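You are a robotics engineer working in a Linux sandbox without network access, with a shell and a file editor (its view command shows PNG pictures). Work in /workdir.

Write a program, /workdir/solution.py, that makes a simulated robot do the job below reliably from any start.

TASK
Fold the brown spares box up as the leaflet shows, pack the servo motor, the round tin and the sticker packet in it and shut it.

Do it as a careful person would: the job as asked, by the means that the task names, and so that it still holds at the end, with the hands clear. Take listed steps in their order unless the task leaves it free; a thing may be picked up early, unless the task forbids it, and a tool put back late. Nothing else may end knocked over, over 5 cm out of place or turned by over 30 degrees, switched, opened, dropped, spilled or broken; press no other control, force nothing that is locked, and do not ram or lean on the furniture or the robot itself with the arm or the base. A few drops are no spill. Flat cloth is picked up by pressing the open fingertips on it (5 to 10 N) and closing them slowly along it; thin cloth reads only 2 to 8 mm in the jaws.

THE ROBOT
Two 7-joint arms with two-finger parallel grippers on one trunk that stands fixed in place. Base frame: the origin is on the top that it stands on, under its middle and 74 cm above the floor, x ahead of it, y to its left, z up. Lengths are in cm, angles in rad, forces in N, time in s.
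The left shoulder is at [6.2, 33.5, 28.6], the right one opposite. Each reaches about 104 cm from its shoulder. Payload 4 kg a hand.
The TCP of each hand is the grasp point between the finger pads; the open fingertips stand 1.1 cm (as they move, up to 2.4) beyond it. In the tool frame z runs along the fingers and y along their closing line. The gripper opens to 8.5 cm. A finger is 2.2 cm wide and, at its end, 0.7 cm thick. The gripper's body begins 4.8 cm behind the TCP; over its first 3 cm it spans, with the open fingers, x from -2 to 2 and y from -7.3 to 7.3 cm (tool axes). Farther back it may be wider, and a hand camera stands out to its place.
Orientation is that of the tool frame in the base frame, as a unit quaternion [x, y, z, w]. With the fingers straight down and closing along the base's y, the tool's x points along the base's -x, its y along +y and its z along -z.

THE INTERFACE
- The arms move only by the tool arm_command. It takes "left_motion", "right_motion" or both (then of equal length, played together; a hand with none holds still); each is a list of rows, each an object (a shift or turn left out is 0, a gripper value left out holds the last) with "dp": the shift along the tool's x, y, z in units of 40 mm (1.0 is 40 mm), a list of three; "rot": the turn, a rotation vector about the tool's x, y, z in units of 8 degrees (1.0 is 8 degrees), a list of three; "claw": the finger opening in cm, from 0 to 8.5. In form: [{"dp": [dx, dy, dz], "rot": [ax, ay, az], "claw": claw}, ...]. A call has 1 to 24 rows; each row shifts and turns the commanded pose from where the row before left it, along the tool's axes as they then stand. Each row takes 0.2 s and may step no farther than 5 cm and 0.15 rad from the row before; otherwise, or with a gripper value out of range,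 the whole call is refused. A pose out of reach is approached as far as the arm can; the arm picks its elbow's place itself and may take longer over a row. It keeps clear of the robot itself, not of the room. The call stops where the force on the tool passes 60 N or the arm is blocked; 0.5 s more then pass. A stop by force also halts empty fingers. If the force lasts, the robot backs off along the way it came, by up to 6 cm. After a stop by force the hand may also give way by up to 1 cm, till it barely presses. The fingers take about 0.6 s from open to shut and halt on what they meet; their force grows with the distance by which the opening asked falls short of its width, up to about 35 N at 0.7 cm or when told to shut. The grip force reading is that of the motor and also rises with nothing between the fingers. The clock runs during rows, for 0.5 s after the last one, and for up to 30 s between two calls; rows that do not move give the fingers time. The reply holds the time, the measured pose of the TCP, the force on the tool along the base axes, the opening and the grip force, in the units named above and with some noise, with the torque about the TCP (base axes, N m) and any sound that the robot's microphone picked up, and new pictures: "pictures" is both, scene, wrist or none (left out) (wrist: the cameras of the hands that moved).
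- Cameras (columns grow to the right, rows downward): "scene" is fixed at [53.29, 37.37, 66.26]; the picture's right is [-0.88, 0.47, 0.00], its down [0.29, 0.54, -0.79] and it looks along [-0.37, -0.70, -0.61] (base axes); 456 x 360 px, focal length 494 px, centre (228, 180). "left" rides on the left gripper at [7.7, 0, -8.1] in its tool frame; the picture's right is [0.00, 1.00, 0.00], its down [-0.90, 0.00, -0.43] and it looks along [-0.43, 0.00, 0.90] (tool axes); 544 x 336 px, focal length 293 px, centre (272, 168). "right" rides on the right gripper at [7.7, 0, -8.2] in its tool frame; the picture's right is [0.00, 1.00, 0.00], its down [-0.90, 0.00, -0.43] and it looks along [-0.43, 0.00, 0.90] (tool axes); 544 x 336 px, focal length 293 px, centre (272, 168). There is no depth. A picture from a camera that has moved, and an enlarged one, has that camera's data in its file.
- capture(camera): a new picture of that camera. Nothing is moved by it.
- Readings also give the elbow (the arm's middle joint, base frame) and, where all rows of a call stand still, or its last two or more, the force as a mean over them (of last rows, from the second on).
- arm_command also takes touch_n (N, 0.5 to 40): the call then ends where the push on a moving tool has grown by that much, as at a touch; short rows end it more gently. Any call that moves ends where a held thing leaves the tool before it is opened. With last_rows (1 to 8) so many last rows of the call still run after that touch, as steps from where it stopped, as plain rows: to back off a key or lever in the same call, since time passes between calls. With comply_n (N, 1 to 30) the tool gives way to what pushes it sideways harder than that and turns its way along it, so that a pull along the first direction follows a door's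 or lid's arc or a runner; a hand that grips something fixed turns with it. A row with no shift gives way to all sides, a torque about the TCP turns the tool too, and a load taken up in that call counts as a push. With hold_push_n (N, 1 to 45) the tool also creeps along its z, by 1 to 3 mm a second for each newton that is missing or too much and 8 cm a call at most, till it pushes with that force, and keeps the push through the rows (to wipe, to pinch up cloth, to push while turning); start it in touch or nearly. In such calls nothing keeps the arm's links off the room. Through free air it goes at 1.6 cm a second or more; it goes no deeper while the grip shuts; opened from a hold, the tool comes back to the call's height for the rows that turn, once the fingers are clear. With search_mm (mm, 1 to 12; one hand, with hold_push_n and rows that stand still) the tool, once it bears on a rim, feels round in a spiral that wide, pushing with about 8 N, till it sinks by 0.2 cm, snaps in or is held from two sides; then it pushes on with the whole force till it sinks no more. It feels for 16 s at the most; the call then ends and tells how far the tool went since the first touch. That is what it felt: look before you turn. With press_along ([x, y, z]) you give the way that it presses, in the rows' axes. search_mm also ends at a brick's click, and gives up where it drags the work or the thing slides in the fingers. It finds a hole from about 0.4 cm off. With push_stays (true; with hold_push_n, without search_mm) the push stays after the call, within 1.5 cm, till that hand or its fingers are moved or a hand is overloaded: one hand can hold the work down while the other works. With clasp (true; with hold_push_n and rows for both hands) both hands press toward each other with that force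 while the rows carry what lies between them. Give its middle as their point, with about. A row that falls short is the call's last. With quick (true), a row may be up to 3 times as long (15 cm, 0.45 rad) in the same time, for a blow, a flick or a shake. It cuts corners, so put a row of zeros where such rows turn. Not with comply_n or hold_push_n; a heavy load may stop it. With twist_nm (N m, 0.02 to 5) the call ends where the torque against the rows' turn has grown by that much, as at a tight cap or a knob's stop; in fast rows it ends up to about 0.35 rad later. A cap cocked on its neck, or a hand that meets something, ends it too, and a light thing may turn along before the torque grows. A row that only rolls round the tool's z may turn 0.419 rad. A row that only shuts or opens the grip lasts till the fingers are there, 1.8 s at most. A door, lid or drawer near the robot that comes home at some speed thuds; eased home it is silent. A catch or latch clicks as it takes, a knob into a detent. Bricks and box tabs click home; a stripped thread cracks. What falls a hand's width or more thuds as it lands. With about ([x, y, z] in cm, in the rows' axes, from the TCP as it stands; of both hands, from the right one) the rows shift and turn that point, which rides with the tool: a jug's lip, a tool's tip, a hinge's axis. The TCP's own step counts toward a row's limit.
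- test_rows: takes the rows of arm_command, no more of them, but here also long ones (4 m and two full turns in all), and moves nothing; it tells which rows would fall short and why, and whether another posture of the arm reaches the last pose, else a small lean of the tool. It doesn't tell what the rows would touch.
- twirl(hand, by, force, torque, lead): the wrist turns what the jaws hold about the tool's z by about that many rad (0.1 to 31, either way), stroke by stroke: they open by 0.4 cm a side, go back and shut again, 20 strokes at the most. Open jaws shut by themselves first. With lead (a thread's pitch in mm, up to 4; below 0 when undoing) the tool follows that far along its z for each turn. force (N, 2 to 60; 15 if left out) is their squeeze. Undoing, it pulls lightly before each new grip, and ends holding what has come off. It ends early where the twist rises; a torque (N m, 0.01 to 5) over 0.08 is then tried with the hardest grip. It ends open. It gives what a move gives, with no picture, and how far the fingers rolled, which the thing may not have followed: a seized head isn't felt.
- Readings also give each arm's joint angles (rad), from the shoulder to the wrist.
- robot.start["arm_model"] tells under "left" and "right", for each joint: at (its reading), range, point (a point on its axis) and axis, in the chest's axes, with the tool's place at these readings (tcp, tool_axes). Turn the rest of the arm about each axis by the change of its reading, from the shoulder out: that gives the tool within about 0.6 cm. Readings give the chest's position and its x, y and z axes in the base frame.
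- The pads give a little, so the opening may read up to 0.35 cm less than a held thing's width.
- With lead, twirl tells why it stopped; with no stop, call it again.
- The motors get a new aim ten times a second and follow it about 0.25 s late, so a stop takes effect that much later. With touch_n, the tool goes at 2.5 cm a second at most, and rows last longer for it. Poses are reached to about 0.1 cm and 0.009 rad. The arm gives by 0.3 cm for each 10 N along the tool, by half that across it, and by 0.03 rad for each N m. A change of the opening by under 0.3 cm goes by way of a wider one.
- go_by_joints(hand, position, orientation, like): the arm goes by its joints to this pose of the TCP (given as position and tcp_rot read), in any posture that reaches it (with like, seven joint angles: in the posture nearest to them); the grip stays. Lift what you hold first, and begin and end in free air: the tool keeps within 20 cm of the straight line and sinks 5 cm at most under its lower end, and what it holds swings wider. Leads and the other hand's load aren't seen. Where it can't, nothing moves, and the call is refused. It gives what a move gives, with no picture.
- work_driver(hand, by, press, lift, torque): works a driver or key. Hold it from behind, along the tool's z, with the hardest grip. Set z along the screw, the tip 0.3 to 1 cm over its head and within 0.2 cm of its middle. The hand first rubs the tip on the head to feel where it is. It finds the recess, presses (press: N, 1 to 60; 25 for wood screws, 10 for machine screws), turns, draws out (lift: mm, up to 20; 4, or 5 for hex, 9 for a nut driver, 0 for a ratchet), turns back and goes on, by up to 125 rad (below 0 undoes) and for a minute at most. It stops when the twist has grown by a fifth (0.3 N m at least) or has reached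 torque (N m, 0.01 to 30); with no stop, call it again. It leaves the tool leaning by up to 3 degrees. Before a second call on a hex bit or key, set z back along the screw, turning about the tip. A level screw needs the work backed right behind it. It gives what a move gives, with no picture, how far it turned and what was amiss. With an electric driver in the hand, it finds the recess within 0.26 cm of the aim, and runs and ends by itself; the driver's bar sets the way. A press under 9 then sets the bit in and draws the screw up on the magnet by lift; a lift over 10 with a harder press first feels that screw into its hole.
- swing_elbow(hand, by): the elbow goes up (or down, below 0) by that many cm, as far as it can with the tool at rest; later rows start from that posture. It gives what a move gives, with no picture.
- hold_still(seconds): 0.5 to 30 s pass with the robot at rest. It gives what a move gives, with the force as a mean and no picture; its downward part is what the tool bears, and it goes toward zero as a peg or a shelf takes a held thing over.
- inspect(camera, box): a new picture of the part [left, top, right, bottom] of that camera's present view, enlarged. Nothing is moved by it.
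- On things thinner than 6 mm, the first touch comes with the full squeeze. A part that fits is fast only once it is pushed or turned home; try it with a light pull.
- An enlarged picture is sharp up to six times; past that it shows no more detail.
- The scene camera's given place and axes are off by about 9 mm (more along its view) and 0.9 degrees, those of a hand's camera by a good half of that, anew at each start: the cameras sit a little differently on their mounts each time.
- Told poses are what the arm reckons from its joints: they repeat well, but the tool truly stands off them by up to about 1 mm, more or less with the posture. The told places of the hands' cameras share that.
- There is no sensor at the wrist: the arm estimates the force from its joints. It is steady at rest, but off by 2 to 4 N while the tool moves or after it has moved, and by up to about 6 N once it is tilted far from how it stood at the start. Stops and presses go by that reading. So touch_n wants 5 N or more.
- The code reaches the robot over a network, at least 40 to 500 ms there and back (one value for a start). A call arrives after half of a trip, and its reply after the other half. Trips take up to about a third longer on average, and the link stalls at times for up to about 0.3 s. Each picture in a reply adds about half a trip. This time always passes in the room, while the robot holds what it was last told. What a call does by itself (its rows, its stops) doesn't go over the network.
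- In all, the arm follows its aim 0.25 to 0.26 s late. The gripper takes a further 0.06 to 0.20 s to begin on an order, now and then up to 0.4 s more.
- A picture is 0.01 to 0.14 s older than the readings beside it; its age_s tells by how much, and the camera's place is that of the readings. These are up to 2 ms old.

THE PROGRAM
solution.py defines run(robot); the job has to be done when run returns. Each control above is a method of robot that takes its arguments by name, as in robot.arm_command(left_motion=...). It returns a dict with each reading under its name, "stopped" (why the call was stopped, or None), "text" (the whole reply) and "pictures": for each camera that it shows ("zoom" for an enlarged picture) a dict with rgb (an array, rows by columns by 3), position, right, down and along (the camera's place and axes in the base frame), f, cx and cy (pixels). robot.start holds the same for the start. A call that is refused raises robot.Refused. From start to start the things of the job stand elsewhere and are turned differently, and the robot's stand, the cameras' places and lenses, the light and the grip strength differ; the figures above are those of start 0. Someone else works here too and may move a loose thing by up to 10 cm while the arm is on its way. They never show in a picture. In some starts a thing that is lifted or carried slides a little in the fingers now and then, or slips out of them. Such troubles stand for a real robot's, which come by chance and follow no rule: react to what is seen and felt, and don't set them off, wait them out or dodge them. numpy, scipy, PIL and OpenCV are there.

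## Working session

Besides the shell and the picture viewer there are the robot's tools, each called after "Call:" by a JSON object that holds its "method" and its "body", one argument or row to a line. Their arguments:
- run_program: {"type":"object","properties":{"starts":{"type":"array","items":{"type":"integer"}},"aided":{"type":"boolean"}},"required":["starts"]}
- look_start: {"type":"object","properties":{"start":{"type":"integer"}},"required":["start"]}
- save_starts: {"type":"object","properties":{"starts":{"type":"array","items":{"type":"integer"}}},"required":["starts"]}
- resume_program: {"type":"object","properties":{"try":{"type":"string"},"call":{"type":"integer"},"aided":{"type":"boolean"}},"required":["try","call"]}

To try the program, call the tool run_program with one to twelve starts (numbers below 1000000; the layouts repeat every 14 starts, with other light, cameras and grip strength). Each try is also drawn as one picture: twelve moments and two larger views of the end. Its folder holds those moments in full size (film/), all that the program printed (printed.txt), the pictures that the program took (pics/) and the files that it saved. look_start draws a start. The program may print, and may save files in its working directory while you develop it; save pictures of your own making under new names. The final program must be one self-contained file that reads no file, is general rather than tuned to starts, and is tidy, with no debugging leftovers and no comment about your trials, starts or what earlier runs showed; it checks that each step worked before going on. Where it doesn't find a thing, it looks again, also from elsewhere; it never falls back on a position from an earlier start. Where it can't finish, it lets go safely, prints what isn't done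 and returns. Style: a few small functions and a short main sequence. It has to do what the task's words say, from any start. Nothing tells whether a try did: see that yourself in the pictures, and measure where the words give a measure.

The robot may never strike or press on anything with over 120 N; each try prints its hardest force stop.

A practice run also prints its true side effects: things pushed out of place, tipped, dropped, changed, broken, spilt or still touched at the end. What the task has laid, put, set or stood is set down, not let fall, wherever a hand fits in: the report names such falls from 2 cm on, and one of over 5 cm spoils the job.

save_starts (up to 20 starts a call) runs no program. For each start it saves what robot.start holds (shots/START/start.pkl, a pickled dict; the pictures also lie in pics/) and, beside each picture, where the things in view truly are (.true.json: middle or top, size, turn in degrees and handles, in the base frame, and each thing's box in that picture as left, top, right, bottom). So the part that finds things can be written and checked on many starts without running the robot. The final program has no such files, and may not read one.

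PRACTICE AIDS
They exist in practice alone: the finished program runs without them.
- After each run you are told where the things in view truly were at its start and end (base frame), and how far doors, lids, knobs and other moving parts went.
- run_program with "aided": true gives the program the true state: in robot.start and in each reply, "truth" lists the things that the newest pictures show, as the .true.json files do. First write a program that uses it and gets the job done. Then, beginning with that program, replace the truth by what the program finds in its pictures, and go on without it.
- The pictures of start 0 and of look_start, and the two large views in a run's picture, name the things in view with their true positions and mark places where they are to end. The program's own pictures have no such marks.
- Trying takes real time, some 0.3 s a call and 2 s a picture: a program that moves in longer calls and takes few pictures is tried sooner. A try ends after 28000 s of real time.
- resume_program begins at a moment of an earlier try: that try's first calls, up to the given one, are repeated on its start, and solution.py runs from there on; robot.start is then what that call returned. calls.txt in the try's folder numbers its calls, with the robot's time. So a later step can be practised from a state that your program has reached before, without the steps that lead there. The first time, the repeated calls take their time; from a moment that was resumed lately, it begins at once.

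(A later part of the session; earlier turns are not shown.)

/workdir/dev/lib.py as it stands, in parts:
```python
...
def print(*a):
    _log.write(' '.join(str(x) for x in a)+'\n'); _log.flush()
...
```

```bash
cd /workdir; cat dev/st.py
```

```text
SIGN={'left':1,'right':-1}
OTHER={'left':'right','right':'left'}
OUT={'left':90,'right':-90}
def cam_az(g,h):
    R=g.cmd[h][1]; z=R[:,2]
    x=Rot.align_vectors([[0,0,-1]],[z])[0].apply(R[:,0])
    a=np.degrees(np.arctan2(x[1],x[0])); d=g.cmd[h][0]-A(6,33*SIGN[h],0)
    mid=np.degrees(np.arctan2(d[1],d[0])-SIGN[h]*g.last[h+'_joint angles'][6])
    return (a-mid+180)%360-180+mid
def roll_to(g,h,cam):
    a=cam_az(g,h); p,R=g.cmd[h]
    n=int(np.ceil(abs(cam-a)/22))
    if n>1:
        g.go(h,[(p,R@rotv(UP,-(cam-a)*(i+1)/n)) for i in range(n)],turn=0.41,free=True)
def travel(g,h,w,z=16):
    p,R=g.cmd[h]
    g.go(h,[(A(p[0],p[1],max(p[2],z)),R),(A(w[0][0],w[0][1],max(z,w[0][2])),w[1],w[2]),w])
def touch(g,h,depth=2.0,n=6,d=-UP):
    p,R=g.cmd[h]
    r=g.go(h,[(p+d*depth,R)],step=0.25,touch_n=n)
    return bool(r['stopped'])
def press(g,h,n,stay=True,rows=5):
    p,R=g.cmd[h]
    g.go(h,[(p,R)]*rows,hold_push_n=n,push_stays=stay,press_along=(R.T@-UP).tolist())
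    g.sync(h)
def rise(g,h,z=16,o=None):
    p,R=g.cmd[h]; g.go(h,[(A(p[0],p[1],z),R,o)],free=True)
def hold(g,h,B,u,v,cam=None,lean=20,toward=None,o=0,n=16):
    cam=OUT[h] if cam is None else cam; toward=cam if toward is None else toward
    R=hand_axes(cam,lean,toward); side=np.sign(-R[2,0])*1.1
    travel(g,h,B.w(tcp((u,v,1.3),R,o,(side,0,0))))
    touch(g,h); press(g,h,n)
def drag(g,h,B,G,at=(-10,8.2)):
    R=hand_axes(0)
    travel(g,h,B.w(tcp((*at,1.0),R,7.5)),z=5)
    touch(g,h); press(g,h,9,False,3)
    p,R=g.cmd[h]
    d=G.p(*at,0)-B.p(*at,0)
    g.go(h,[(p+1.12*d,rotv(UP,1.05*(G.az-B.az))@R)],step=1.5,turn=0.05,hold_push_n=9); g.sync(h)
    rise(g,h,5)
def peel(g,h,B,hinge,out,length,cam,top=62):
    """hinge: (u,v) point on the crease; out: azimuth from the crease to the free edge"""
    o=A(*cs(out),0); H=A(*hinge,0.1); R=hand_axes(cam)
    E=R.T@-o*A(1.1,0.7,0)
    travel(g,h,B.w(tcp(H+o*(length+0.9)+UP*0.9,R,0,E)))
    t=touch(g,h,2.0,5)
    p=g.pose(h)[0]; z0=p[2]-2.36 if t else 0
    g.cmd[h][0][2]=p[2]
    touch(g,h,2.0,6,B.d(-o))
    p,R=g.pose(h)
    L=(B.local(p+R@E)-H)@o
    print('table',z0,'length',L)
    path=[]
    for a in np.linspace(0,top,9):
        c,sn=cs(a); pre=np.interp(a,[0,60],[0.55,0.3])
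        path.append((p+B.d(o*((length-pre)*c-length)+UP*(length-pre*0.5)*sn),R,0))
    g.go(h,path,step=0.8)
    return z0,L
def fold_side(g,h,B,wait=20):
    s=SIGN[h]; cam=OUT[h]; E=(-1.1,0,0)
    z0,L=peel(g,h,B,(0,s*8.09),s*90,5.3,cam)
    state(g,'peeled',(h,))
    hv=8.09+L-5.3
    def at(v,z,lean): return B.w(tcp((0,s*(hv+v),z0+z),hand_axes(cam,lean,cam),0,E))
    g.go(h,[at(5.8,4.7,10),at(5.8,1.7,32)],step=1.5)
    state(g,'free',(h,))
    path=[at(3.0,1.9,32),at(1.5,2.9,25),at(0.1,3.8,15)]+[at(4.3*c+0.1*sn,0.1+4.3*sn-0.1*c,8) for c,sn in map(cs,(105,120,130,138))]
    g.go(h,path,step=0.8)
    g.call('hold_still',seconds=wait)
    state(g,'held',(h,))
    g.go(h,[path[4],path[2],at(3.0,4.5,10),at(3,8,0)],step=1.5)
    state(g,'free',(h,))
def park(g,h,z=22):
    rise(g,h,12); travel(g,h,(A(37,-16+SIGN[h]*22,z),hand_axes(OUT[h]),0),12); g.sync(h)
LIKE={'left':[0.9,0.6,0,1.4,0,1.1,-1.0],'right':[0.3,0.4,0,1.8,0,0.9,-0.5]}
def posture(h,p,R):
    s=SIGN[h]; a,b=42.08,31.44
    d=p-30.95*R[:,2]-A(6,33*s,28.58); n=np.clip(np.linalg.norm(d),12,73.4); az=np.arctan2(d[1],d[0])
    elbow=np.arccos((n*n-a*a-b*b)/(2*a*b))
    pitch=np.arctan2(np.hypot(d[0],d[1]),d[2])-np.arccos((a*a+n*n-b*b)/(2*a*n))
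    wrist=Rot.from_euler('ZY',[az,pitch+elbow]).inv()*Rot.from_matrix(R*A(-1,-1,1))
    j5,j6,j7=wrist.as_euler('ZYZ')
    return A(-s*az,pitch,0,elbow,s*j5,j6,s*j7)
def jump(g,h,p,R,like=None):
    like=posture(h,p,R).tolist() if like is None else like
    g.call('go_by_joints',hand=h,position=[float(x) for x in p],orientation=Rot.from_matrix(R).as_quat().tolist(),like=like)
    g.sync(h); g.report(h,(p,R))
    if np.abs(np.array(g.last[h+'_joint angles'])-like).max()>0.6: print('POSTURE',np.array(like),g.last[h+'_joint angles'])

def ear_path(B,e,s,cam,end=160):
    m=A(-0.766,-0.643); t=A(0.643,-0.766); R=hand_axes(cam); path=[]
    for a,r,o in ((-19,5.3,8.5),(0,5.3,7),(16,5.3,5.5),(33,5.3,4),(50,5.3,4),(70,3.9,4),(90,4.4,4),(108,4.6,4),(125,4.6,4),(140,4.6,4),(150,4.6,4),(end,4.6,4)):
        c,sn=cs(a); corner=A(0,8.2)+r*A(c,-sn)+0.1*A(sn,c)
        p=corner+(-1.1*t if a<=50 else 1.1*t)+m*(o/2+(0.7 if a>140 else 0))
        path.append(B.w(tcp((e*(7.21+p[0]),s*p[1],0.7),R,o)))
    return path
def fold_ear(g,h,B,e,s,cam,wait=6,dbg=False):
    path=ear_path(B,e,s,cam)
    travel(g,h,path[0],z=10)
    if dbg:
        for w in path[1:]:
            g.go(h,[w],step=1.0); state(g,'',(h,))
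    else: g.go(h,path[1:],step=1.2)
    g.call('hold_still',seconds=wait)
    state(g,'held',(h,))
    g.go(h,path[-2:4:-1],step=2); rise(g,h,10)
    state(g,'free',(h,))
def holdw(B,u,v,cam,lean,toward):
    R=hand_axes(cam,lean,toward)
    return B.w(tcp((u,v,0.2),R,0,(np.sign(-R[2,0].round(2))*1.1,np.sign(-R[2,1].round(2))*0.7,0)))
def hold(g,h,B,u,v,cam,lean,toward,n=16):
    p,R,o=holdw(B,u,v,cam,lean,toward)
    travel(g,h,(p+UP*1.1,R,o)); touch(g,h); press(g,h,n)
def steps(g,h,path,dbg,cams=None,**kw):
    if not dbg: return g.go(h,path,**kw)
    for w in path:
        g.go(h,[w],**kw); state(g,'',cams or (h,))


def arm(a): c,s=cs(a); return A(c,0,s)
def inner_point(wall,curl,r,v):
    return A(7.46,v,0.1)+5.3*arm(wall)+0.49*arm(wall+curl/2)+r*arm(wall+curl)
def front_paths(B):
    V=A(0,1,0)
    def fork(wall,curl,side,tilt,o,depth=2.3,gap=0.1):
        d=arm(wall+curl); c,s=cs(side); z=V*s-d*c; x=-d*s-V*c
        R=rotv(d,-tilt)@np.column_stack([x,np.cross(z,x),z])
        low=-np.sign(R[:,1]@arm(wall+curl+90))
        return B.w(tcp(inner_point(wall,curl,3.4 if side>65 else 4,-7.7),R,o,(0,low*(o/2-gap),-depth)))
    curl=[fork(0,0,85,36,4.5,-2,1.5),fork(0,0,85,36,4.5,2.3,1),fork(10,4,85,30,3.5),fork(22,8,72,26,3),fork(32,12,60,15,2),fork(32,25,48,0,0.7,2.6,0.35)]
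    curl+=[fork(w,c,45,0,0.6,2.6,0.3) for w,c in((28,45),(26,65),(25,82),(25,100))]
    up=[fork(w,c,45,0,0.6,2.6,0.3) for w,c in((40,75),(60,55),(78,42))]
    off=[fork(60,45,45,0,2.5,2.6,1.2),fork(45,45,45,0,3.5,2.6,1.7),fork(45,45,45,0,3.5,-4,1.7)]
    def jaw(u,z,o): return B.w(tcp((u+o/2,-2,z),hand_axes(-90,25,-90),o))
    over=[jaw(u,z,6.5) for u,z in ((15,7.6),(12.5,8),(10,8.7),(8.4,8.7),(7,8.4),(5.6,7.9),(4.6,7.2),(3.9,6.5),(3.6,5.6),(3.5,4.6),(3.8,3.5))]
    tuck=[jaw(*p) for p in ((3.9,3.4,5),(4,3.3,3.6),(4.6,2.6,3),(5.6,2.1,2),(6.3,2.1,1.3),(7.2,2.1,0))]
    return curl,up,off,over,tuck,jaw(5.2,2.1,4)
def front_wall(g,h,B,dbg=False):
    curl,up,off,over,tuck,free=front_paths(B)
    jump(g,h,curl[0][0]+A(0,0,14),curl[0][1],[-0.4,0.8,0,1.6,-0.9,1.3,-2.1]); g.go(h,curl[:1])
    steps(g,h,curl[1:],dbg,step=1.0,turn=0.1)
    g.call('hold_still',seconds=3)
    steps(g,h,up+off,dbg,step=1.0,turn=0.1)
    rise(g,h,18); jump(g,h,over[0][0]+A(0,0,9),over[0][1],[0,0.5,0,1.8,-0.6,0.8,-1.1]); g.go(h,over[:1])
    steps(g,h,over[1:]+tuck,dbg,step=0.7)
    g.call('hold_still',seconds=2); g.report(h,g.cmd[h]); state(g,'held',(h,))
    g.go(h,[free]*4); state(g,'open',(h,))
    rise(g,h,20)

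def go2(g,pairs,step=2.0,turn=0.1):
    """pairs: list of {hand: way}"""
    rows={h:[] for h in pairs[0]}
    for pair in pairs:
        n=max(len(g.rows(h,[w],step,turn)[0]) for h,w in pair.items())
        for h,w in pair.items():
            p,R=g.cmd[h]; rv=Rot.from_matrix(R.T@w[1]).as_rotvec()
            rows[h]+=g.rows(h,[(p+(w[0]-p)*(i+1)/n,R@Rot.from_rotvec(rv*(i+1)/n).as_matrix(),w[2]) for i in range(n)],9,9)[0]
            g.cmd[h]=(np.array(w[0]),w[1])
    for i in range(0,len(rows['left']),24):
        r=g.call('arm_command',left_motion=rows['left'][i:i+24],right_motion=rows['right'][i:i+24])
        if r['stopped'] or 'out of reach' in r['text']:
            print('SHORT',r['text']); raise Short()
    for h,w in pairs[-1].items(): g.report(h,w)
def tilt_way(B,a,up=0,o=0):
    T=rotv((0,1,0),a); H=A(-7.46,0,0); lift=14.92*cs(a)[1]+min(a,10)*0.02
    return B.w((H+UP*lift+T@(A(2,8.1,4.3+up)-H),T@hand_axes(180,-18,0),o))
def lid_way(B,h,o,lift=0,du=0,up=0):
    s=SIGN[h]; R=hand_axes(OUT[h],27,OUT[h])
    p=tcp((-7.46+du,s*4,18.2+lift),R,0)[0]
    return B.w((p-R[:,2]*up,R,o))
def raise_lid(g,B):
    jump(g,'right',B.p(-5,-20,36),hand_axes(-90,27,-90),[-0.3,0,0,1.9,-0.4,1.3,-1.2])
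    h='left'
    w=tilt_way(B,0,12,3.5); jump(g,h,w[0],w[1],[1.1,0.6,0,1.7,0.4,0.7,1.8])
    g.go(h,[tilt_way(B,0,5,3.5),tilt_way(B,0,0,3.5)],step=2)
    g.go(h,[tilt_way(B,0)]*4); state(g,'grip',(h,))
    g.go(h,[tilt_way(B,a) for a in (10,20,35,50,68)],step=1.5,turn=0.1); state(g,'',(h,))
    h='right'
    g.go(h,[lid_way(B,h,8.5,11.7,-7.3,9)])
    g.go(h,[lid_way(B,h,8.5,11.7,-7.3),lid_way(B,h,6,13,-4),lid_way(B,h,3,13.9,-1),lid_way(B,h,1.5,14,0)],step=1.5); state(g,'',(h,))
    g.go(h,[lid_way(B,h,0,14)]*4); state(g,'pinched',(h,))
    go2(g,[{'left':tilt_way(B,a),'right':lid_way(B,h,0,14.92*cs(a)[1]+0.35)} for a in (60,50,40,32,25)]); state(g,'',(h,'left'))
    w=tilt_way(B,25,0,3.5)
    g.go('left',[w]*3+[(w[0]-w[1][:,2]*6,w[1],3.5),(w[0]+B.d(6,8,14),w[1],3.5)]); state(g,'let go',(h,))
    g.go(h,[lid_way(B,h,0,0)],step=1); state(g,'down',(h,))
WLIKE={'left':[0.5,0.4,0,2.2,-1.4,0.8,0.8],'right':[-0.6,0.4,0,2.2,-0.5,1.1,1.0]}
def fold_wing(g,h,B,dbg=False,wait=5,end=156):
    path=wing_path(B,h,end); s=SIGN[h]; p,R,o=path[0]
    jump(g,h,p+B.d(14,s*9,10),R,WLIKE[h])
    g.go(h,[(p+B.d(0,s*7,3),R,0),path[0]])
    steps(g,h,path[1:],dbg,step=1.0)
    g.call('hold_still',seconds=wait); state(g,'held',(h,))
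    p,R,o=path[-1]
    g.go(h,[(p+B.d(4,0,0),R,0),(p+B.d(8,s*6,4),R,0)],step=2); state(g,'free',(h,))
def lid_point(wall,lid,r,v,off=0):
    b=lambda a: arm(180-a)
    return A(-7.46,v,0.1)+5.33*b(wall)+r*b(wall+lid)+off*b(wall+lid+90)
def wing_path(B,h,end=156,cam=0,lean=45):
    s=SIGN[h]; R=hand_axes(cam,lean,75*s); path=[]
    for a,r in ((-35,4.2),(0,3.7),(25,3.7),(50,3.7),(75,3.8),(90,3.9),(105,2.8),(120,3.6),(138,3.7),(end,3.7)):
        c,sn=cs(a); u=r*sn-0.1*c+(-1.1 if a<=90 else 1.1); v=r*c+0.1*sn+0.45
        path.append(B.w(tcp((-7.46+u,s*(7.72+v),14),R,0)))
    return path
def flap_way(B,h,wall,flap):
    s=SIGN[h]; V=A(0,s,0)
    d=arm(180-wall-flap); c,sn=cs(np.interp(flap,[0,60],[22,27])); z=-(d*c+V*sn); x=V*c-d*sn
    return B.w(tcp(lid_point(wall,0,14.21,s*2)+d*1.5,np.column_stack([x,np.cross(z,x),z]),0.3)[:2]+(0,))
def flap_path(B,h): return [flap_way(B,h,*a) for a in ((90,0),(80,15),(70,32),(62,50),(54,66),(44,82),(37,95),(32,105))]
def front_way(B,h,o,up=0):
    s=SIGN[h]; R=hand_axes(OUT[h],35,OUT[h])
    p=tcp((7.2,s*3.2,2.8),R,0)[0]
    return B.w((p-R[:,2]*up,R,o))
FLIKE={'left':[0.5,0.6,0,1.9,-1.0,0.65,-1.2],'right':[-0.3,0.5,0,2.0,-0.7,1.0,-0.75]}
def grip_front(g,h,B):
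    w=front_way(B,h,3.5,12); jump(g,h,w[0],w[1],FLIKE[h])
    g.go(h,[front_way(B,h,3.5,7),front_way(B,h,3.5)],step=2); g.go(h,[front_way(B,h,0)]*4)
def swap(g,B):
    w=lid_way(B,'left',3,0,0,11); jump(g,'left',w[0]+B.d(0,4,0),w[1],[0.9,0.3,0,2.0,-0.6,0.5,-2.1])
    g.go('left',[w,lid_way(B,'left',3)],step=2); g.go('left',[lid_way(B,'left',0)]*4); state(g,'both',('left',))
    g.go('right',[lid_way(B,'right',2.5)]*3+[lid_way(B,'right',2.5,0,0,10)]); state(g,'swapped',('left',))
    p,R=g.cmd['right']; g.go('right',[(p+B.d(8,-6,0),R,0)])
def corner_way(B,p,lean,o,side=0):
    """the rear pad's lower corner at p"""
    R=rotv((0,1,0),lean)@hand_axes(90,20+15*side,90)
    return B.w(tcp((p[0],1.8+3.5*side,p[2]),R,o,(1.1,-np.sign(R[0,1])*o/2,0)))
def close_paths(B,F=108):
    up=[corner_way(B,lid_point(33,0,14.3,0)+A(-2,0,dz),0,8.5,1) for dz in (7,-2.5)]
    up+=[corner_way(B,lid_point(a,0,14.3,0)+A(-0.1,0,-dz),0,8.5,1) for a,dz in ((33,2.5),(42,2.0),(52,2.0),(62,2.3),(72,2.8),(82,3.5),(90,4.2))]
    def top(e,a): return lid_point(90,90-e,14.21-a,0,-0.1)
    up+=[corner_way(B,top(e,a),0,8.5,s) for e,a,s in ((83,4.1,0.6),(76,4,0.2),(68,3.9,0))]
    over=[corner_way(B,top(e,a),lean,8.5) for e,a,lean in ((60,3.8,0),(50,3.7,2),(40,3.5,5),(32,3.4,8))]
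    def span(e,f,a=3.4,r=3.0):
        p=top(e,a); q=lid_point(90,90-e,14.21,0)+r*arm(e-f)+0.1*arm(e-f+90); d=q-p
        return corner_way(B,p,np.degrees(np.arctan2(-d[2],d[0])),np.linalg.norm(d))
    tuck=[corner_way(B,top(25,3.4),8,7)]+[span(e,f) for e,f in ((25,70),(25,85),(25,97),(25,F),(21,F),(17,F-2),(13,100))]
    p,R,o=tuck[-1]; lean=np.degrees(np.arctan2(*(B.R.T@-R[:,2])[[0,2]]))
    down=[corner_way(B,top(13,3.4),lean,5.2),corner_way(B,top(13,3.4),10,5.2),corner_way(B,top(13,3.4),0,5.2),corner_way(B,top(6,3.4),-4,5.2),corner_way(B,top(0,3.4),-6,5.2)]
    return up,over,tuck,down
def stop_way(B,back=0,up=0): return B.w(tcp((7.6+back,0,2.5+up),hand_axes(0,45,0),7.5,(-1.1,0,0)))
SHOULDER={'left':A(6.2,33.5,28.6),'right':A(6.2,-33.5,28.6)}
def pick_axes(h,c,yaw,round_):
    """returns azimuth the wrist leans toward, and lean"""
    away=np.degrees(np.arctan2(*(c-SHOULDER[h])[1::-1]))
    az=away if round_ else away+(yaw-away+90)%180-90
    for lean in range(0,45,5):
        wrist=c+33*hand_axes(0,lean,az)@A(0,0,-1)
        if np.linalg.norm(wrist-SHOULDER[h])>26.5: break
    return az,lean
def pack(g,B,name,slot,width):
    h='right'
    T=state(g,'',('scene',)); x=T[name]; c=A(*x['centre'][:2],0)
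    az,lean=pick_axes(h,c,x['yaw'],name=='round tin'); print(name,az,lean)
    R=hand_axes(az,lean,az); low=UP*(0.35+1.1*cs(lean)[1])
    p=tcp(c+low-R[:,2]*0+A(*cs(az),0)*-0.6*np.tan(np.radians(lean)),R,width)[0]
    jump(g,h,p+UP*14,R)
    g.go(h,[(p+UP*10,R,8.5)]*2); g.snap(h); x=truth(g.last).get(name)
    if x is None or np.linalg.norm(np.array(x['centre'][:2])-c[:2])>0.5: return pack(g,B,name,slot,width)
    g.go(h,[(p,R,7.5)],step=2); g.go(h,[(p,R,0)]*4); g.go(h,[(p+UP*10,R,0)],step=2)
    if g.last[h+'_opening']<2: return pack(g,B,name,slot,width)
    Q=rotv(UP,B.az-az); q=B.p(*slot,0.2)+Q@(p-c)
    g.go(h,[(q+UP*10,Q@R,0),(q+UP*1.0,Q@R,0)],step=2.5)
    touch(g,h,1.6,5); p,R=g.cmd[h]; o=g.last[h+'_opening']+1.2
    g.go(h,[(p,R,o)]*3+[(p-R[:,2]*12,R,o)],step=2)
```

```bash
cd /workdir; cat dev/kin.py; cat dev/e10.py; cat dev/mk.sh dev/last.sh; cat /tmp/c4.py
```

```text
import sys; sys.path.insert(0,'/workdir/dev')
from lib import *
from builtins import print
D=pickle.load(open('/workdir/shots/0/start.pkl','rb')); CH=A(0,0,28.58)
M={h:{k:np.array(v,float) for k,v in D['arm_model'][h].items()} for h in('left','right')}
def fk(h,q):
    m=M[h]; R=np.eye(3); t=CH.copy(); pts=[];axs=[]
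    for i in range(7):
        p=R@m['point'][i]+t; a=R@unit(m['axis'][i]); pts.append(p);axs.append(a)
        Q=Rot.from_rotvec(a*(q[i]-m['at'][i])).as_matrix(); R=Q@R; t=Q@(t-p)+p
    U,_,V=np.linalg.svd(R@m['tool_axes'].T)
    return R@m['tcp']+t,U@V,np.array(pts),np.array(axs)
def ik(h,p,R,q0,it=60):
    q=np.array(q0,float); lim=M[h]['range']
    for k in range(it):
        x,Q,pts,axs=fk(h,q)
        e=np.r_[(p-x)/30,Rot.from_matrix(R@Q.T).as_rotvec()]
        J=np.vstack([np.cross(axs,x-pts).T/30,axs.T])
        Ji=J.T@np.linalg.inv(J@J.T+1e-4*np.eye(6))
        g=np.zeros(7); g[2]=-q[2]*0.3
        mid=lim.mean(1); half=(lim[:,1]-lim[:,0])/2; u=(q-mid)/half; g-=np.sign(u)*np.maximum(abs(u)-0.85,0)*3
        dq=Ji@e+(np.eye(7)-Ji@J)@g*(k<it-10)
        q=np.clip(q+dq/max(1,np.abs(dq).max()/0.3),lim[:,0],lim[:,1])
    x,Q,pts,axs=fk(h,q)
    return q,np.linalg.norm(p-x)+10*Rot.from_matrix(R@Q.T).magnitude(),pts
def solve(h,p,R):
    best=None
    for j7 in (-2.2,0,2.2):
        q0=M[h]['at'].copy(); q0[6]=j7; q0[2]=q0[4]=0; q0[0]=0.9 if h=='left' else 0.5; q0[3]=1.5
        q,e,pts=ik(h,p,R,q0)
        s=e*10+abs(q[2])+abs(q[6])*0.1
        if best is None or s<best[0]: best=(s,q,e,pts)
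    return best[1:]
def spheres(p,R,o):
    r=reach(o); S=[]
    for sg in(-1,1):
        S+=[(0,sg*(o/2+0.35),r-0.6,0.9),(0,sg*(o/2+0.5),r-2.2,1.2),(0,sg*(o/2+1.0),r-4,1.5),(0,sg*(3.0+o*0.28),-3.7,1.9),(0,sg*(4.6+o*0.08),-6.2,2.0),(6,sg*3,-13.6,2.2)]
    S+=[(0,0,-7.5,3.7),(0,0,-11,3.8),(0,0,-15,3.8),(0,0,-19,3.8),(0,0,-23,3.8),(0,0,-27,4.2),(0,0,-31,5),(-3.6,0,-8.7,2.1),(7.8,0,-8.8,2.1),(5.5,0,-13.6,2.4)]
    S=np.array(S); return S[:,:3]@R.T+p,S[:,3]
def arm_spheres(pts):
    C=[];r=[]
    for a,b,ra in((pts[1],pts[3],4.8),(pts[3],pts[5],4.2),(pts[1]*A(1,1,0),pts[1],4.7)):
        for t in np.linspace(0,1,9): C.append(a+(b-a)*t); r.append(ra)
    return np.array(C),np.array(r)
def clear(a,b): return (np.linalg.norm(a[0][:,None]-b[0][None],axis=2)-a[1][:,None]-b[1][None]).min()
def body(h,w):
    q,e,pts=solve(h,w[0],w[1]); s=spheres(*w); a=arm_spheres(pts)
    return q,e,(np.vstack([s[0],a[0]]),np.r_[s[1],a[1]])
POLE=(np.array([(0,0,z) for z in range(0,90,3)],float),np.array([6 if z<13 else 2.5 for z in range(0,90,3)],float))
def check(h,path,other=None,label=''):
    ob=None
    if other is not None:
        oh='left' if h=='right' else 'right'; q,e,ob=body(oh,other); print(label,'holder',oh,q.round(1),f'e={e:.2f}')
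    for w in path:
        q,e,b=body(h,w)
        print(label,'  ',h,w[0].round(1),q.round(1),f'e={e:.2f}',f'other {clear(b,ob):.1f}' if ob else '',f'pole {clear(b,POLE):.1f}')
if __name__=='__main__':
    print(fk('left',[1.265,0.845,0.143,1.553,-0.157,0.756,2.084])[:2])
    print(solve('left',A(25.9,-15.9,2.56),hand_axes(180))[:2])
    print(solve('right',A(33,-16,2.56),hand_axes(180))[:2])
    for h in('left','right'):
        for cam in (0,90,180,270): print(h,cam,solve(h,A(33,-16,2.56),hand_axes(cam))[:2])
def track(h,q,path,pull=0.0):
    q=np.array(q,float); out=[]; lim=M[h]['range']
    for w in path:
        p0,R0,_,_=fk(h,q); rv=Rot.from_matrix(w[1]@R0.T).as_rotvec(); n=int(max(np.linalg.norm(w[0]-p0)/2,np.linalg.norm(rv)/0.08))+1
        for i in range(n):
            p=p0+(w[0]-p0)*(i+1)/n; R=Rot.from_rotvec(rv*(i+1)/n).as_matrix()@R0
            for k in range(3):
                x,Q,pts,axs=fk(h,q)
                e=np.r_[(p-x)/30,Rot.from_matrix(R@Q.T).as_rotvec()]
                J=np.vstack([np.cross(axs,x-pts).T/30,axs.T]); Ji=J.T@np.linalg.inv(J@J.T+1e-4*np.eye(6))
                g=np.zeros(7); g[2]=-q[2]*pull
                q=np.clip(q+Ji@e+(np.eye(7)-Ji@J)@g*(k==0),lim[:,0],lim[:,1])
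        x,Q,pts,axs=fk(h,q); out.append((q.copy(),np.linalg.norm(x-w[0])+10*Rot.from_matrix(w[1]@Q.T).magnitude(),pts))
    return out
def show(h,q,path,other=None,label='',every=1):
    ob=None
    if other is not None:
        oh='left' if h=='right' else 'right'; qo,e,ob=body(oh,other); print(label,'holder',qo.round(1),f'e={e:.1f}')
    o=track(h,q,path)
    for i,(w,(q,e,pts)) in enumerate(zip(path,o)):
        if i%every and i<len(path)-1: continue
        s=spheres(*w); a=arm_spheres(pts); b=(np.vstack([s[0],a[0]]),np.r_[s[1],a[1]])
        print(label,h[0],w[0].round(0),q.round(1),f'e={e:.1f}',f'other {clear(b,ob):.1f}' if ob else '',f'pole {clear(b,POLE):.0f} elbow {pts[3].round(0)}')
    return o[-1][0]
def main(robot):
    g=Rig(robot); B=Box((35.8,-16.4),0); g.verbose=0
    swap(g,B)
    fold_wing(g,'right',B,end=160)
    T=state(g,'',('right','left')); B2=Box(T['brown spares box']['centre'],T['brown spares box']['yaw']-90)
    g.verbose=1; r='right'
    w=holdw(B2,2,-1,0,20,-40); jump(g,r,w[0]+UP*14,w[1]); hold(g,r,B2,2,-1,0,20,-40)
    h='left'; P=flap_path(B2,h)
    g.go(h,[lid_way(B,h,1.2)]*3+[lid_way(B2,h,1.2),P[0][:2]+(1.2,)],step=1); g.go(h,[P[0]]*4); state(g,'flap',(h,))
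    g.verbose=0
    steps(g,h,P[1:],True,(h,),step=1.5,turn=0.1)
    g.call('hold_still',seconds=4)
    g.go(h,[flap_way(B2,h,32,f) for f in (85,65)],step=1.5)
    p,R=g.cmd[h]; g.go(h,[(p,R,3)]*3+[(p-R[:,2]*8,R,3)],step=1.5)
    state(g,'free',('left','right'))
    rise(g,r,18); B=B2
    pack(g,B,'servo motor',(-3.4,-2.4),4.2)
    pack(g,B,'round tin',(2.6,0),4.3)
    pack(g,B,'sticker packet',(-3.4,2.6),3.6)
    rise(g,r,20)
    T=state(g,'end',('scene','right'),'c')
    for k in ('servo motor','round tin','sticker packet'): print(k,B.local(T[k]['centre']),T[k]['yaw'],T[k]['tilt'])
#!/bin/bash
cd /workdir; cat "$@" > solution.py; python3 -m py_compile solution.py
#!/bin/bash
cd /workdir/runs; d=$(ls -d [0-9]* | tail -1); echo $d; cut -c1-${1:-200} $d/log.txt | awk '/^     /{sub(/^ +/," | "); printf "%s",$0; next}{printf "\n%s",$0}END{print ""}'
import sys; sys.path.insert(0,'/workdir/dev')
from kin import *
exec(open('/workdir/dev/st.py').read())
B=Box((36.8,-16.4),0)
for h,w in (('left',lid_way(B,'left',3)),('right',front_way(B,'right',0)),('right',stop_way(B)),('right',stop_way(B,2,10))): print(posture(h,*w[:2]),solve(h,*w[:2])[:2])
show('left',[0.9,0.3,0,2.0,-0.6,0.5,-2.1],flap_path(B,'left'),holdw(B,2,-1,0,20,-40),every=2)
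up,over,tuck,down=close_paths(B)
q=show('left',[0.7,0.4,-0.1,2.0,-1.0,0.8,-1.8],up[-1:]+over+tuck[:2],stop_way(B))
```

```bash
cd /workdir; ls runs/027_start1 runs/027_start1/pics | head -60; cat runs/027_start1/log.txt | tail -30; ls start0 start0/pics; cat dev/e9.py; ls pics
```

```text
runs/027_start1:
c_right.pkl
c_right.png
c_scene.pkl
c_scene.png
calls.txt
film
film.png
log.txt
pics
printed.txt
solution.py

runs/027_start1/pics:
307_left.json
307_left.png
311_left.json
311_left.png
313_left.json
313_left.png
320_right.json
320_right.png
322_right.json
322_right.png
323_right.json
323_right.png
324_left.json
324_left.png
332_left.json
332_left.png
334_left.json
334_left.png
336_left.json
336_left.png
338_left.json
338_left.png
340_left.json
340_left.png
342_left.json
342_left.png
344_left.json
344_left.png
346_left.json
346_left.png
350_left.json
350_left.png
351_right.json
351_right.png
353_scene.json
353_scene.png
356_right.json
356_right.png
363_scene.json
363_scene.png
366_right.json
366_right.png
373_scene.json
373_scene.png
376_right.json
376_right.png
     free S+=90 S-=89 FE-=90 BE+=94 BE-=91 WT=89 BW=79 LID=10 W+=91 W-=93 x=36.9 y=-16.3 z=0.1 yaw=90
     
[17] R 38.5,-17.2,16.8 o 0.0
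[18] R 38.5,-17.2,3.9 o 0.0
[19] R 38.5,-17.2,2.8 e 0.0,-0.0,0.8 o 0.0
[20] R 38.5,-17.2,2.7 F -1,-1,16 o 0.0
[21] L 29.5,-13.4,23.4 o 1.2
[22] L 29.5,-13.4,23.4 o 0.2
     flap S+=90 S-=89 FE-=90 BE+=94 BE-=91 FW=90 WT=89 IW=90 BW=85 LID=7 FLAP=-2 x=36.9 y=-16.3 z=0.1 yaw=90
      BW=74 LID=9 FLAP=12
      BW=63 LID=10 FLAP=29
      BW=56 LID=8 FLAP=47
      BW=49 LID=6 FLAP=64
      BW=40 LID=5 FLAP=81
      BW=35 LID=3 FLAP=94
      BW=30 LID=2 FLAP=104
     free S+=90 S-=89 FE-=90 BE+=94 BE-=91 FW=90 WT=89 BW=32 LID=-0 W+=91 W-=93 FLAP=60 x=37.0 y=-16.3 z=0.1 yaw=90
     
servo motor -19.0 0
     
round tin -35.62535297910871 0
     
sticker packet 4.000000000000014 15
     
sticker packet 9.0 0
   stopped: stopped in row 16 (right hand): the held thing left the tool; the commanded pose is now the measured one
     end S+=90 S-=89 BE+=94 BE-=91 FW=90 WT=89 BW=32 W+=91 W-=93 FLAP=59 x=37.0 y=-16.4 z=0.1 yaw=90
servo motor [-3.3 -2.4  1.2] -1.0 0
round tin [2.5 0.1 1.2] -80.0 0
sticker packet [ -6.2 -12.6   0.9] -176.0 0
start0:
pics

start0/pics:
000_left.json
000_left.png
000_right.json
000_right.png
000_scene.json
000_scene.png
def main(robot):
    g=Rig(robot); B=Box((35.35,-16.3),0.7); g.verbose=0
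    state(g,'go',('right',))
    h='left'
    rise(g,h,16); travel(g,h,(B.p(2,8,16),hand_axes(-180),0)); roll_to(g,h,90)
    travel(g,h,B.w(tcp((7.15,4.5,7.2),hand_axes(90,22,90),0,(1.1,0,0))),12)
    g.verbose=1
    touch(g,h,3,5); state(g,'',('right',))
    for n in (15,25,35):
        press(g,h,n,n==35,8); state(g,'',('right',))
    for o in (0.9,0.6,1.5,0):
        g.go('right',[(*g.cmd['right'],o)]*4); state(g,'',('right',))
    g.go('right',[(*g.cmd['right'],4)]*4); state(g,'open',('right',))
    rise(g,h,14); state(g,'up',('right',))
    rise(g,'right',14)
    state(g,'end',('scene','right'),'b')
all_scene.png
leaf.png
m.png
```

```bash
cd /workdir; python3 -c "
import json
d=json.load(open('shots/1/pics/000_scene.true.json'))
for x in (d if isinstance(d,list) else d.get('things',d)): print(x)
" | cut -c1-420 | head -40
```

```text
{'name': 'brown spares box', 'centre': [25.2, -27.7, 0.1], 'size': [16.2, 14.9, 0.2], 'yaw': 110.0, 'tilt': 0, 'foot_top_z': [0.0, 0.2], 'box': [214, 136, 284, 202]}
{'name': 'servo motor', 'centre': [40.3, -48.0, 1.0], 'size': [5.4, 4.2, 2.0], 'yaw': -19.0, 'tilt': 0, 'foot_top_z': [0.0, 2.0], 'box': [185, 221, 200, 239]}
{'name': 'brown spares box inside', 'top': [25.1, -27.7, 0.2], 'size': [13.6, 11.6], 'yaw': 110.0}
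{'name': 'round tin', 'centre': [30.9, -51.2, 1.0], 'size': [4.3, 4.3, 2.0], 'yaw': -116.0, 'tilt': 0, 'foot_top_z': [0.0, 2.0], 'box': [170, 194, 184, 209]}
{'name': 'sticker packet', 'centre': [19.1, -51.6, 0.9], 'size': [5.5, 3.6, 1.8], 'yaw': -176.0, 'tilt': 0, 'foot_top_z': [0.0, 1.8], 'box': [162, 155, 177, 176]}
{'name': 'brown spares box right front ear', 'centre': [31.1, -14.2, 0.1], 'handles': [[33.4, -13.8, 0.1]], 'moves': 'turns', 'axis': [0.34, -0.94, 0.0], 'pivot': [28.4, -15.1, 0.1], 'now': -0.0, 'shut_open': [90.0, 0.0], 'box': [284, 165, 306, 189]}
{'name': 'brown spares box inner wall', 'centre': [40.1, -22.3, 0.1], 'handles': [[41.9, -21.7, 0.1]], 'moves': 'turns', 'axis': [0.34, -0.94, 0.0], 'pivot': [37.7, -23.2, 0.1], 'now': -0.0, 'shut_open': [90.0, 0.0], 'box': [251, 191, 302, 232]}
{'name': 'brown spares box wall top', 'centre': [37.5, -23.3, 0.1], 'moves': 'turns', 'axis': [0.34, -0.94, 0.0], 'pivot': [37.2, -23.4, 0.1], 'now': -0.0, 'shut_open': [90.0, 0.0], 'box': [250, 190, 294, 218]}
{'name': 'brown spares box front wall', 'centre': [34.7, -24.3, 0.1], 'moves': 'turns', 'axis': [0.34, -0.94, 0.0], 'pivot': [32.2, -25.2, 0.1], 'now': -0.0, 'shut_open': [90.0, 0.0], 'box': [239, 175, 294, 217]}
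{'name': 'brown spares box right side', 'centre': [21.6, -17.6, 0.1], 'moves': 'turns', 'axis': [0.94, 0.34, 0.0], 'pivot': [22.5, -20.1, 0.1], 'now': -0.0, 'shut_open': [90.0, 0.0], 'box': [258, 128, 297, 174]}
{'name': 'red t-shirt', 'centre': [22.5, 19.8, 2.6], 'corners': [[35.0, 23.1, 0.6], [21.8, 33.2, 2.9], [11.0, 16.3, 0.3], [23.8, 4.9, 0.8]], 'top_z': 8.0, 'own_corners': [[28.0, 22.1, 0.6], [25.4, 17.4, 0.2], [21.6, 23.1, 0.1], [22.6, 5.2, 0.7]], 'lies_open': 0.2, 'neck': [18.5, 16.0, 0.2], 'box': [349, 97, 429, 163]}
{'name': 'brown spares box left front ear', 'centre': [38.4, -34.3, 0.1], 'handles': [[40.2, -32.6, 0.1]], 'moves': 'turns', 'axis': [0.34, -0.94, 0.0], 'pivot': [35.7, -35.4, 0.1], 'now': -0.0, 'shut_open': [90.0, 0.0], 'box': [225, 202, 249, 225]}
{'name': 'brown spares box left side', 'centre': [28.9, -37.8, 0.1], 'moves': 'turns', 'axis': [-0.94, -0.34, 0.0], 'pivot': [28.0, -35.3, 0.1], 'now': -0.0, 'shut_open': [90.0, 0.0], 'box': [199, 163, 239, 211]}
{'name': 'brown spares box right back ear', 'centre': [12.1, -21.0, 0.1], 'handles': [[10.2, -22.1, 0.1]], 'moves': 'turns', 'axis': [-0.34, 0.94, 0.0], 'pivot': [14.8, -20.0, 0.1], 'now': 0.0, 'shut_open': [90.0, 0.0], 'box': [249, 115, 271, 136]}
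{'name': 'brown spares box left back ear', 'centre': [19.4, -41.2, 0.1], 'handles': [[17.0, -40.9, 0.1]], 'moves': 'turns', 'axis': [-0.34, 0.94, 0.0], 'pivot': [22.1, -40.3, 0.1], 'now': 0.0, 'shut_open': [90.0, 0.0], 'box': [193, 148, 213, 171]}
{'name': 'brown spares box back wall', 'centre': [15.7, -31.1, 0.1], 'moves': 'turns', 'axis': [-0.34, 0.94, 0.0], 'pivot': [18.2, -30.2, 0.1], 'now': -0.0, 'shut_open': [90.0, 0.0], 'box': [205, 122, 257, 162]}
```

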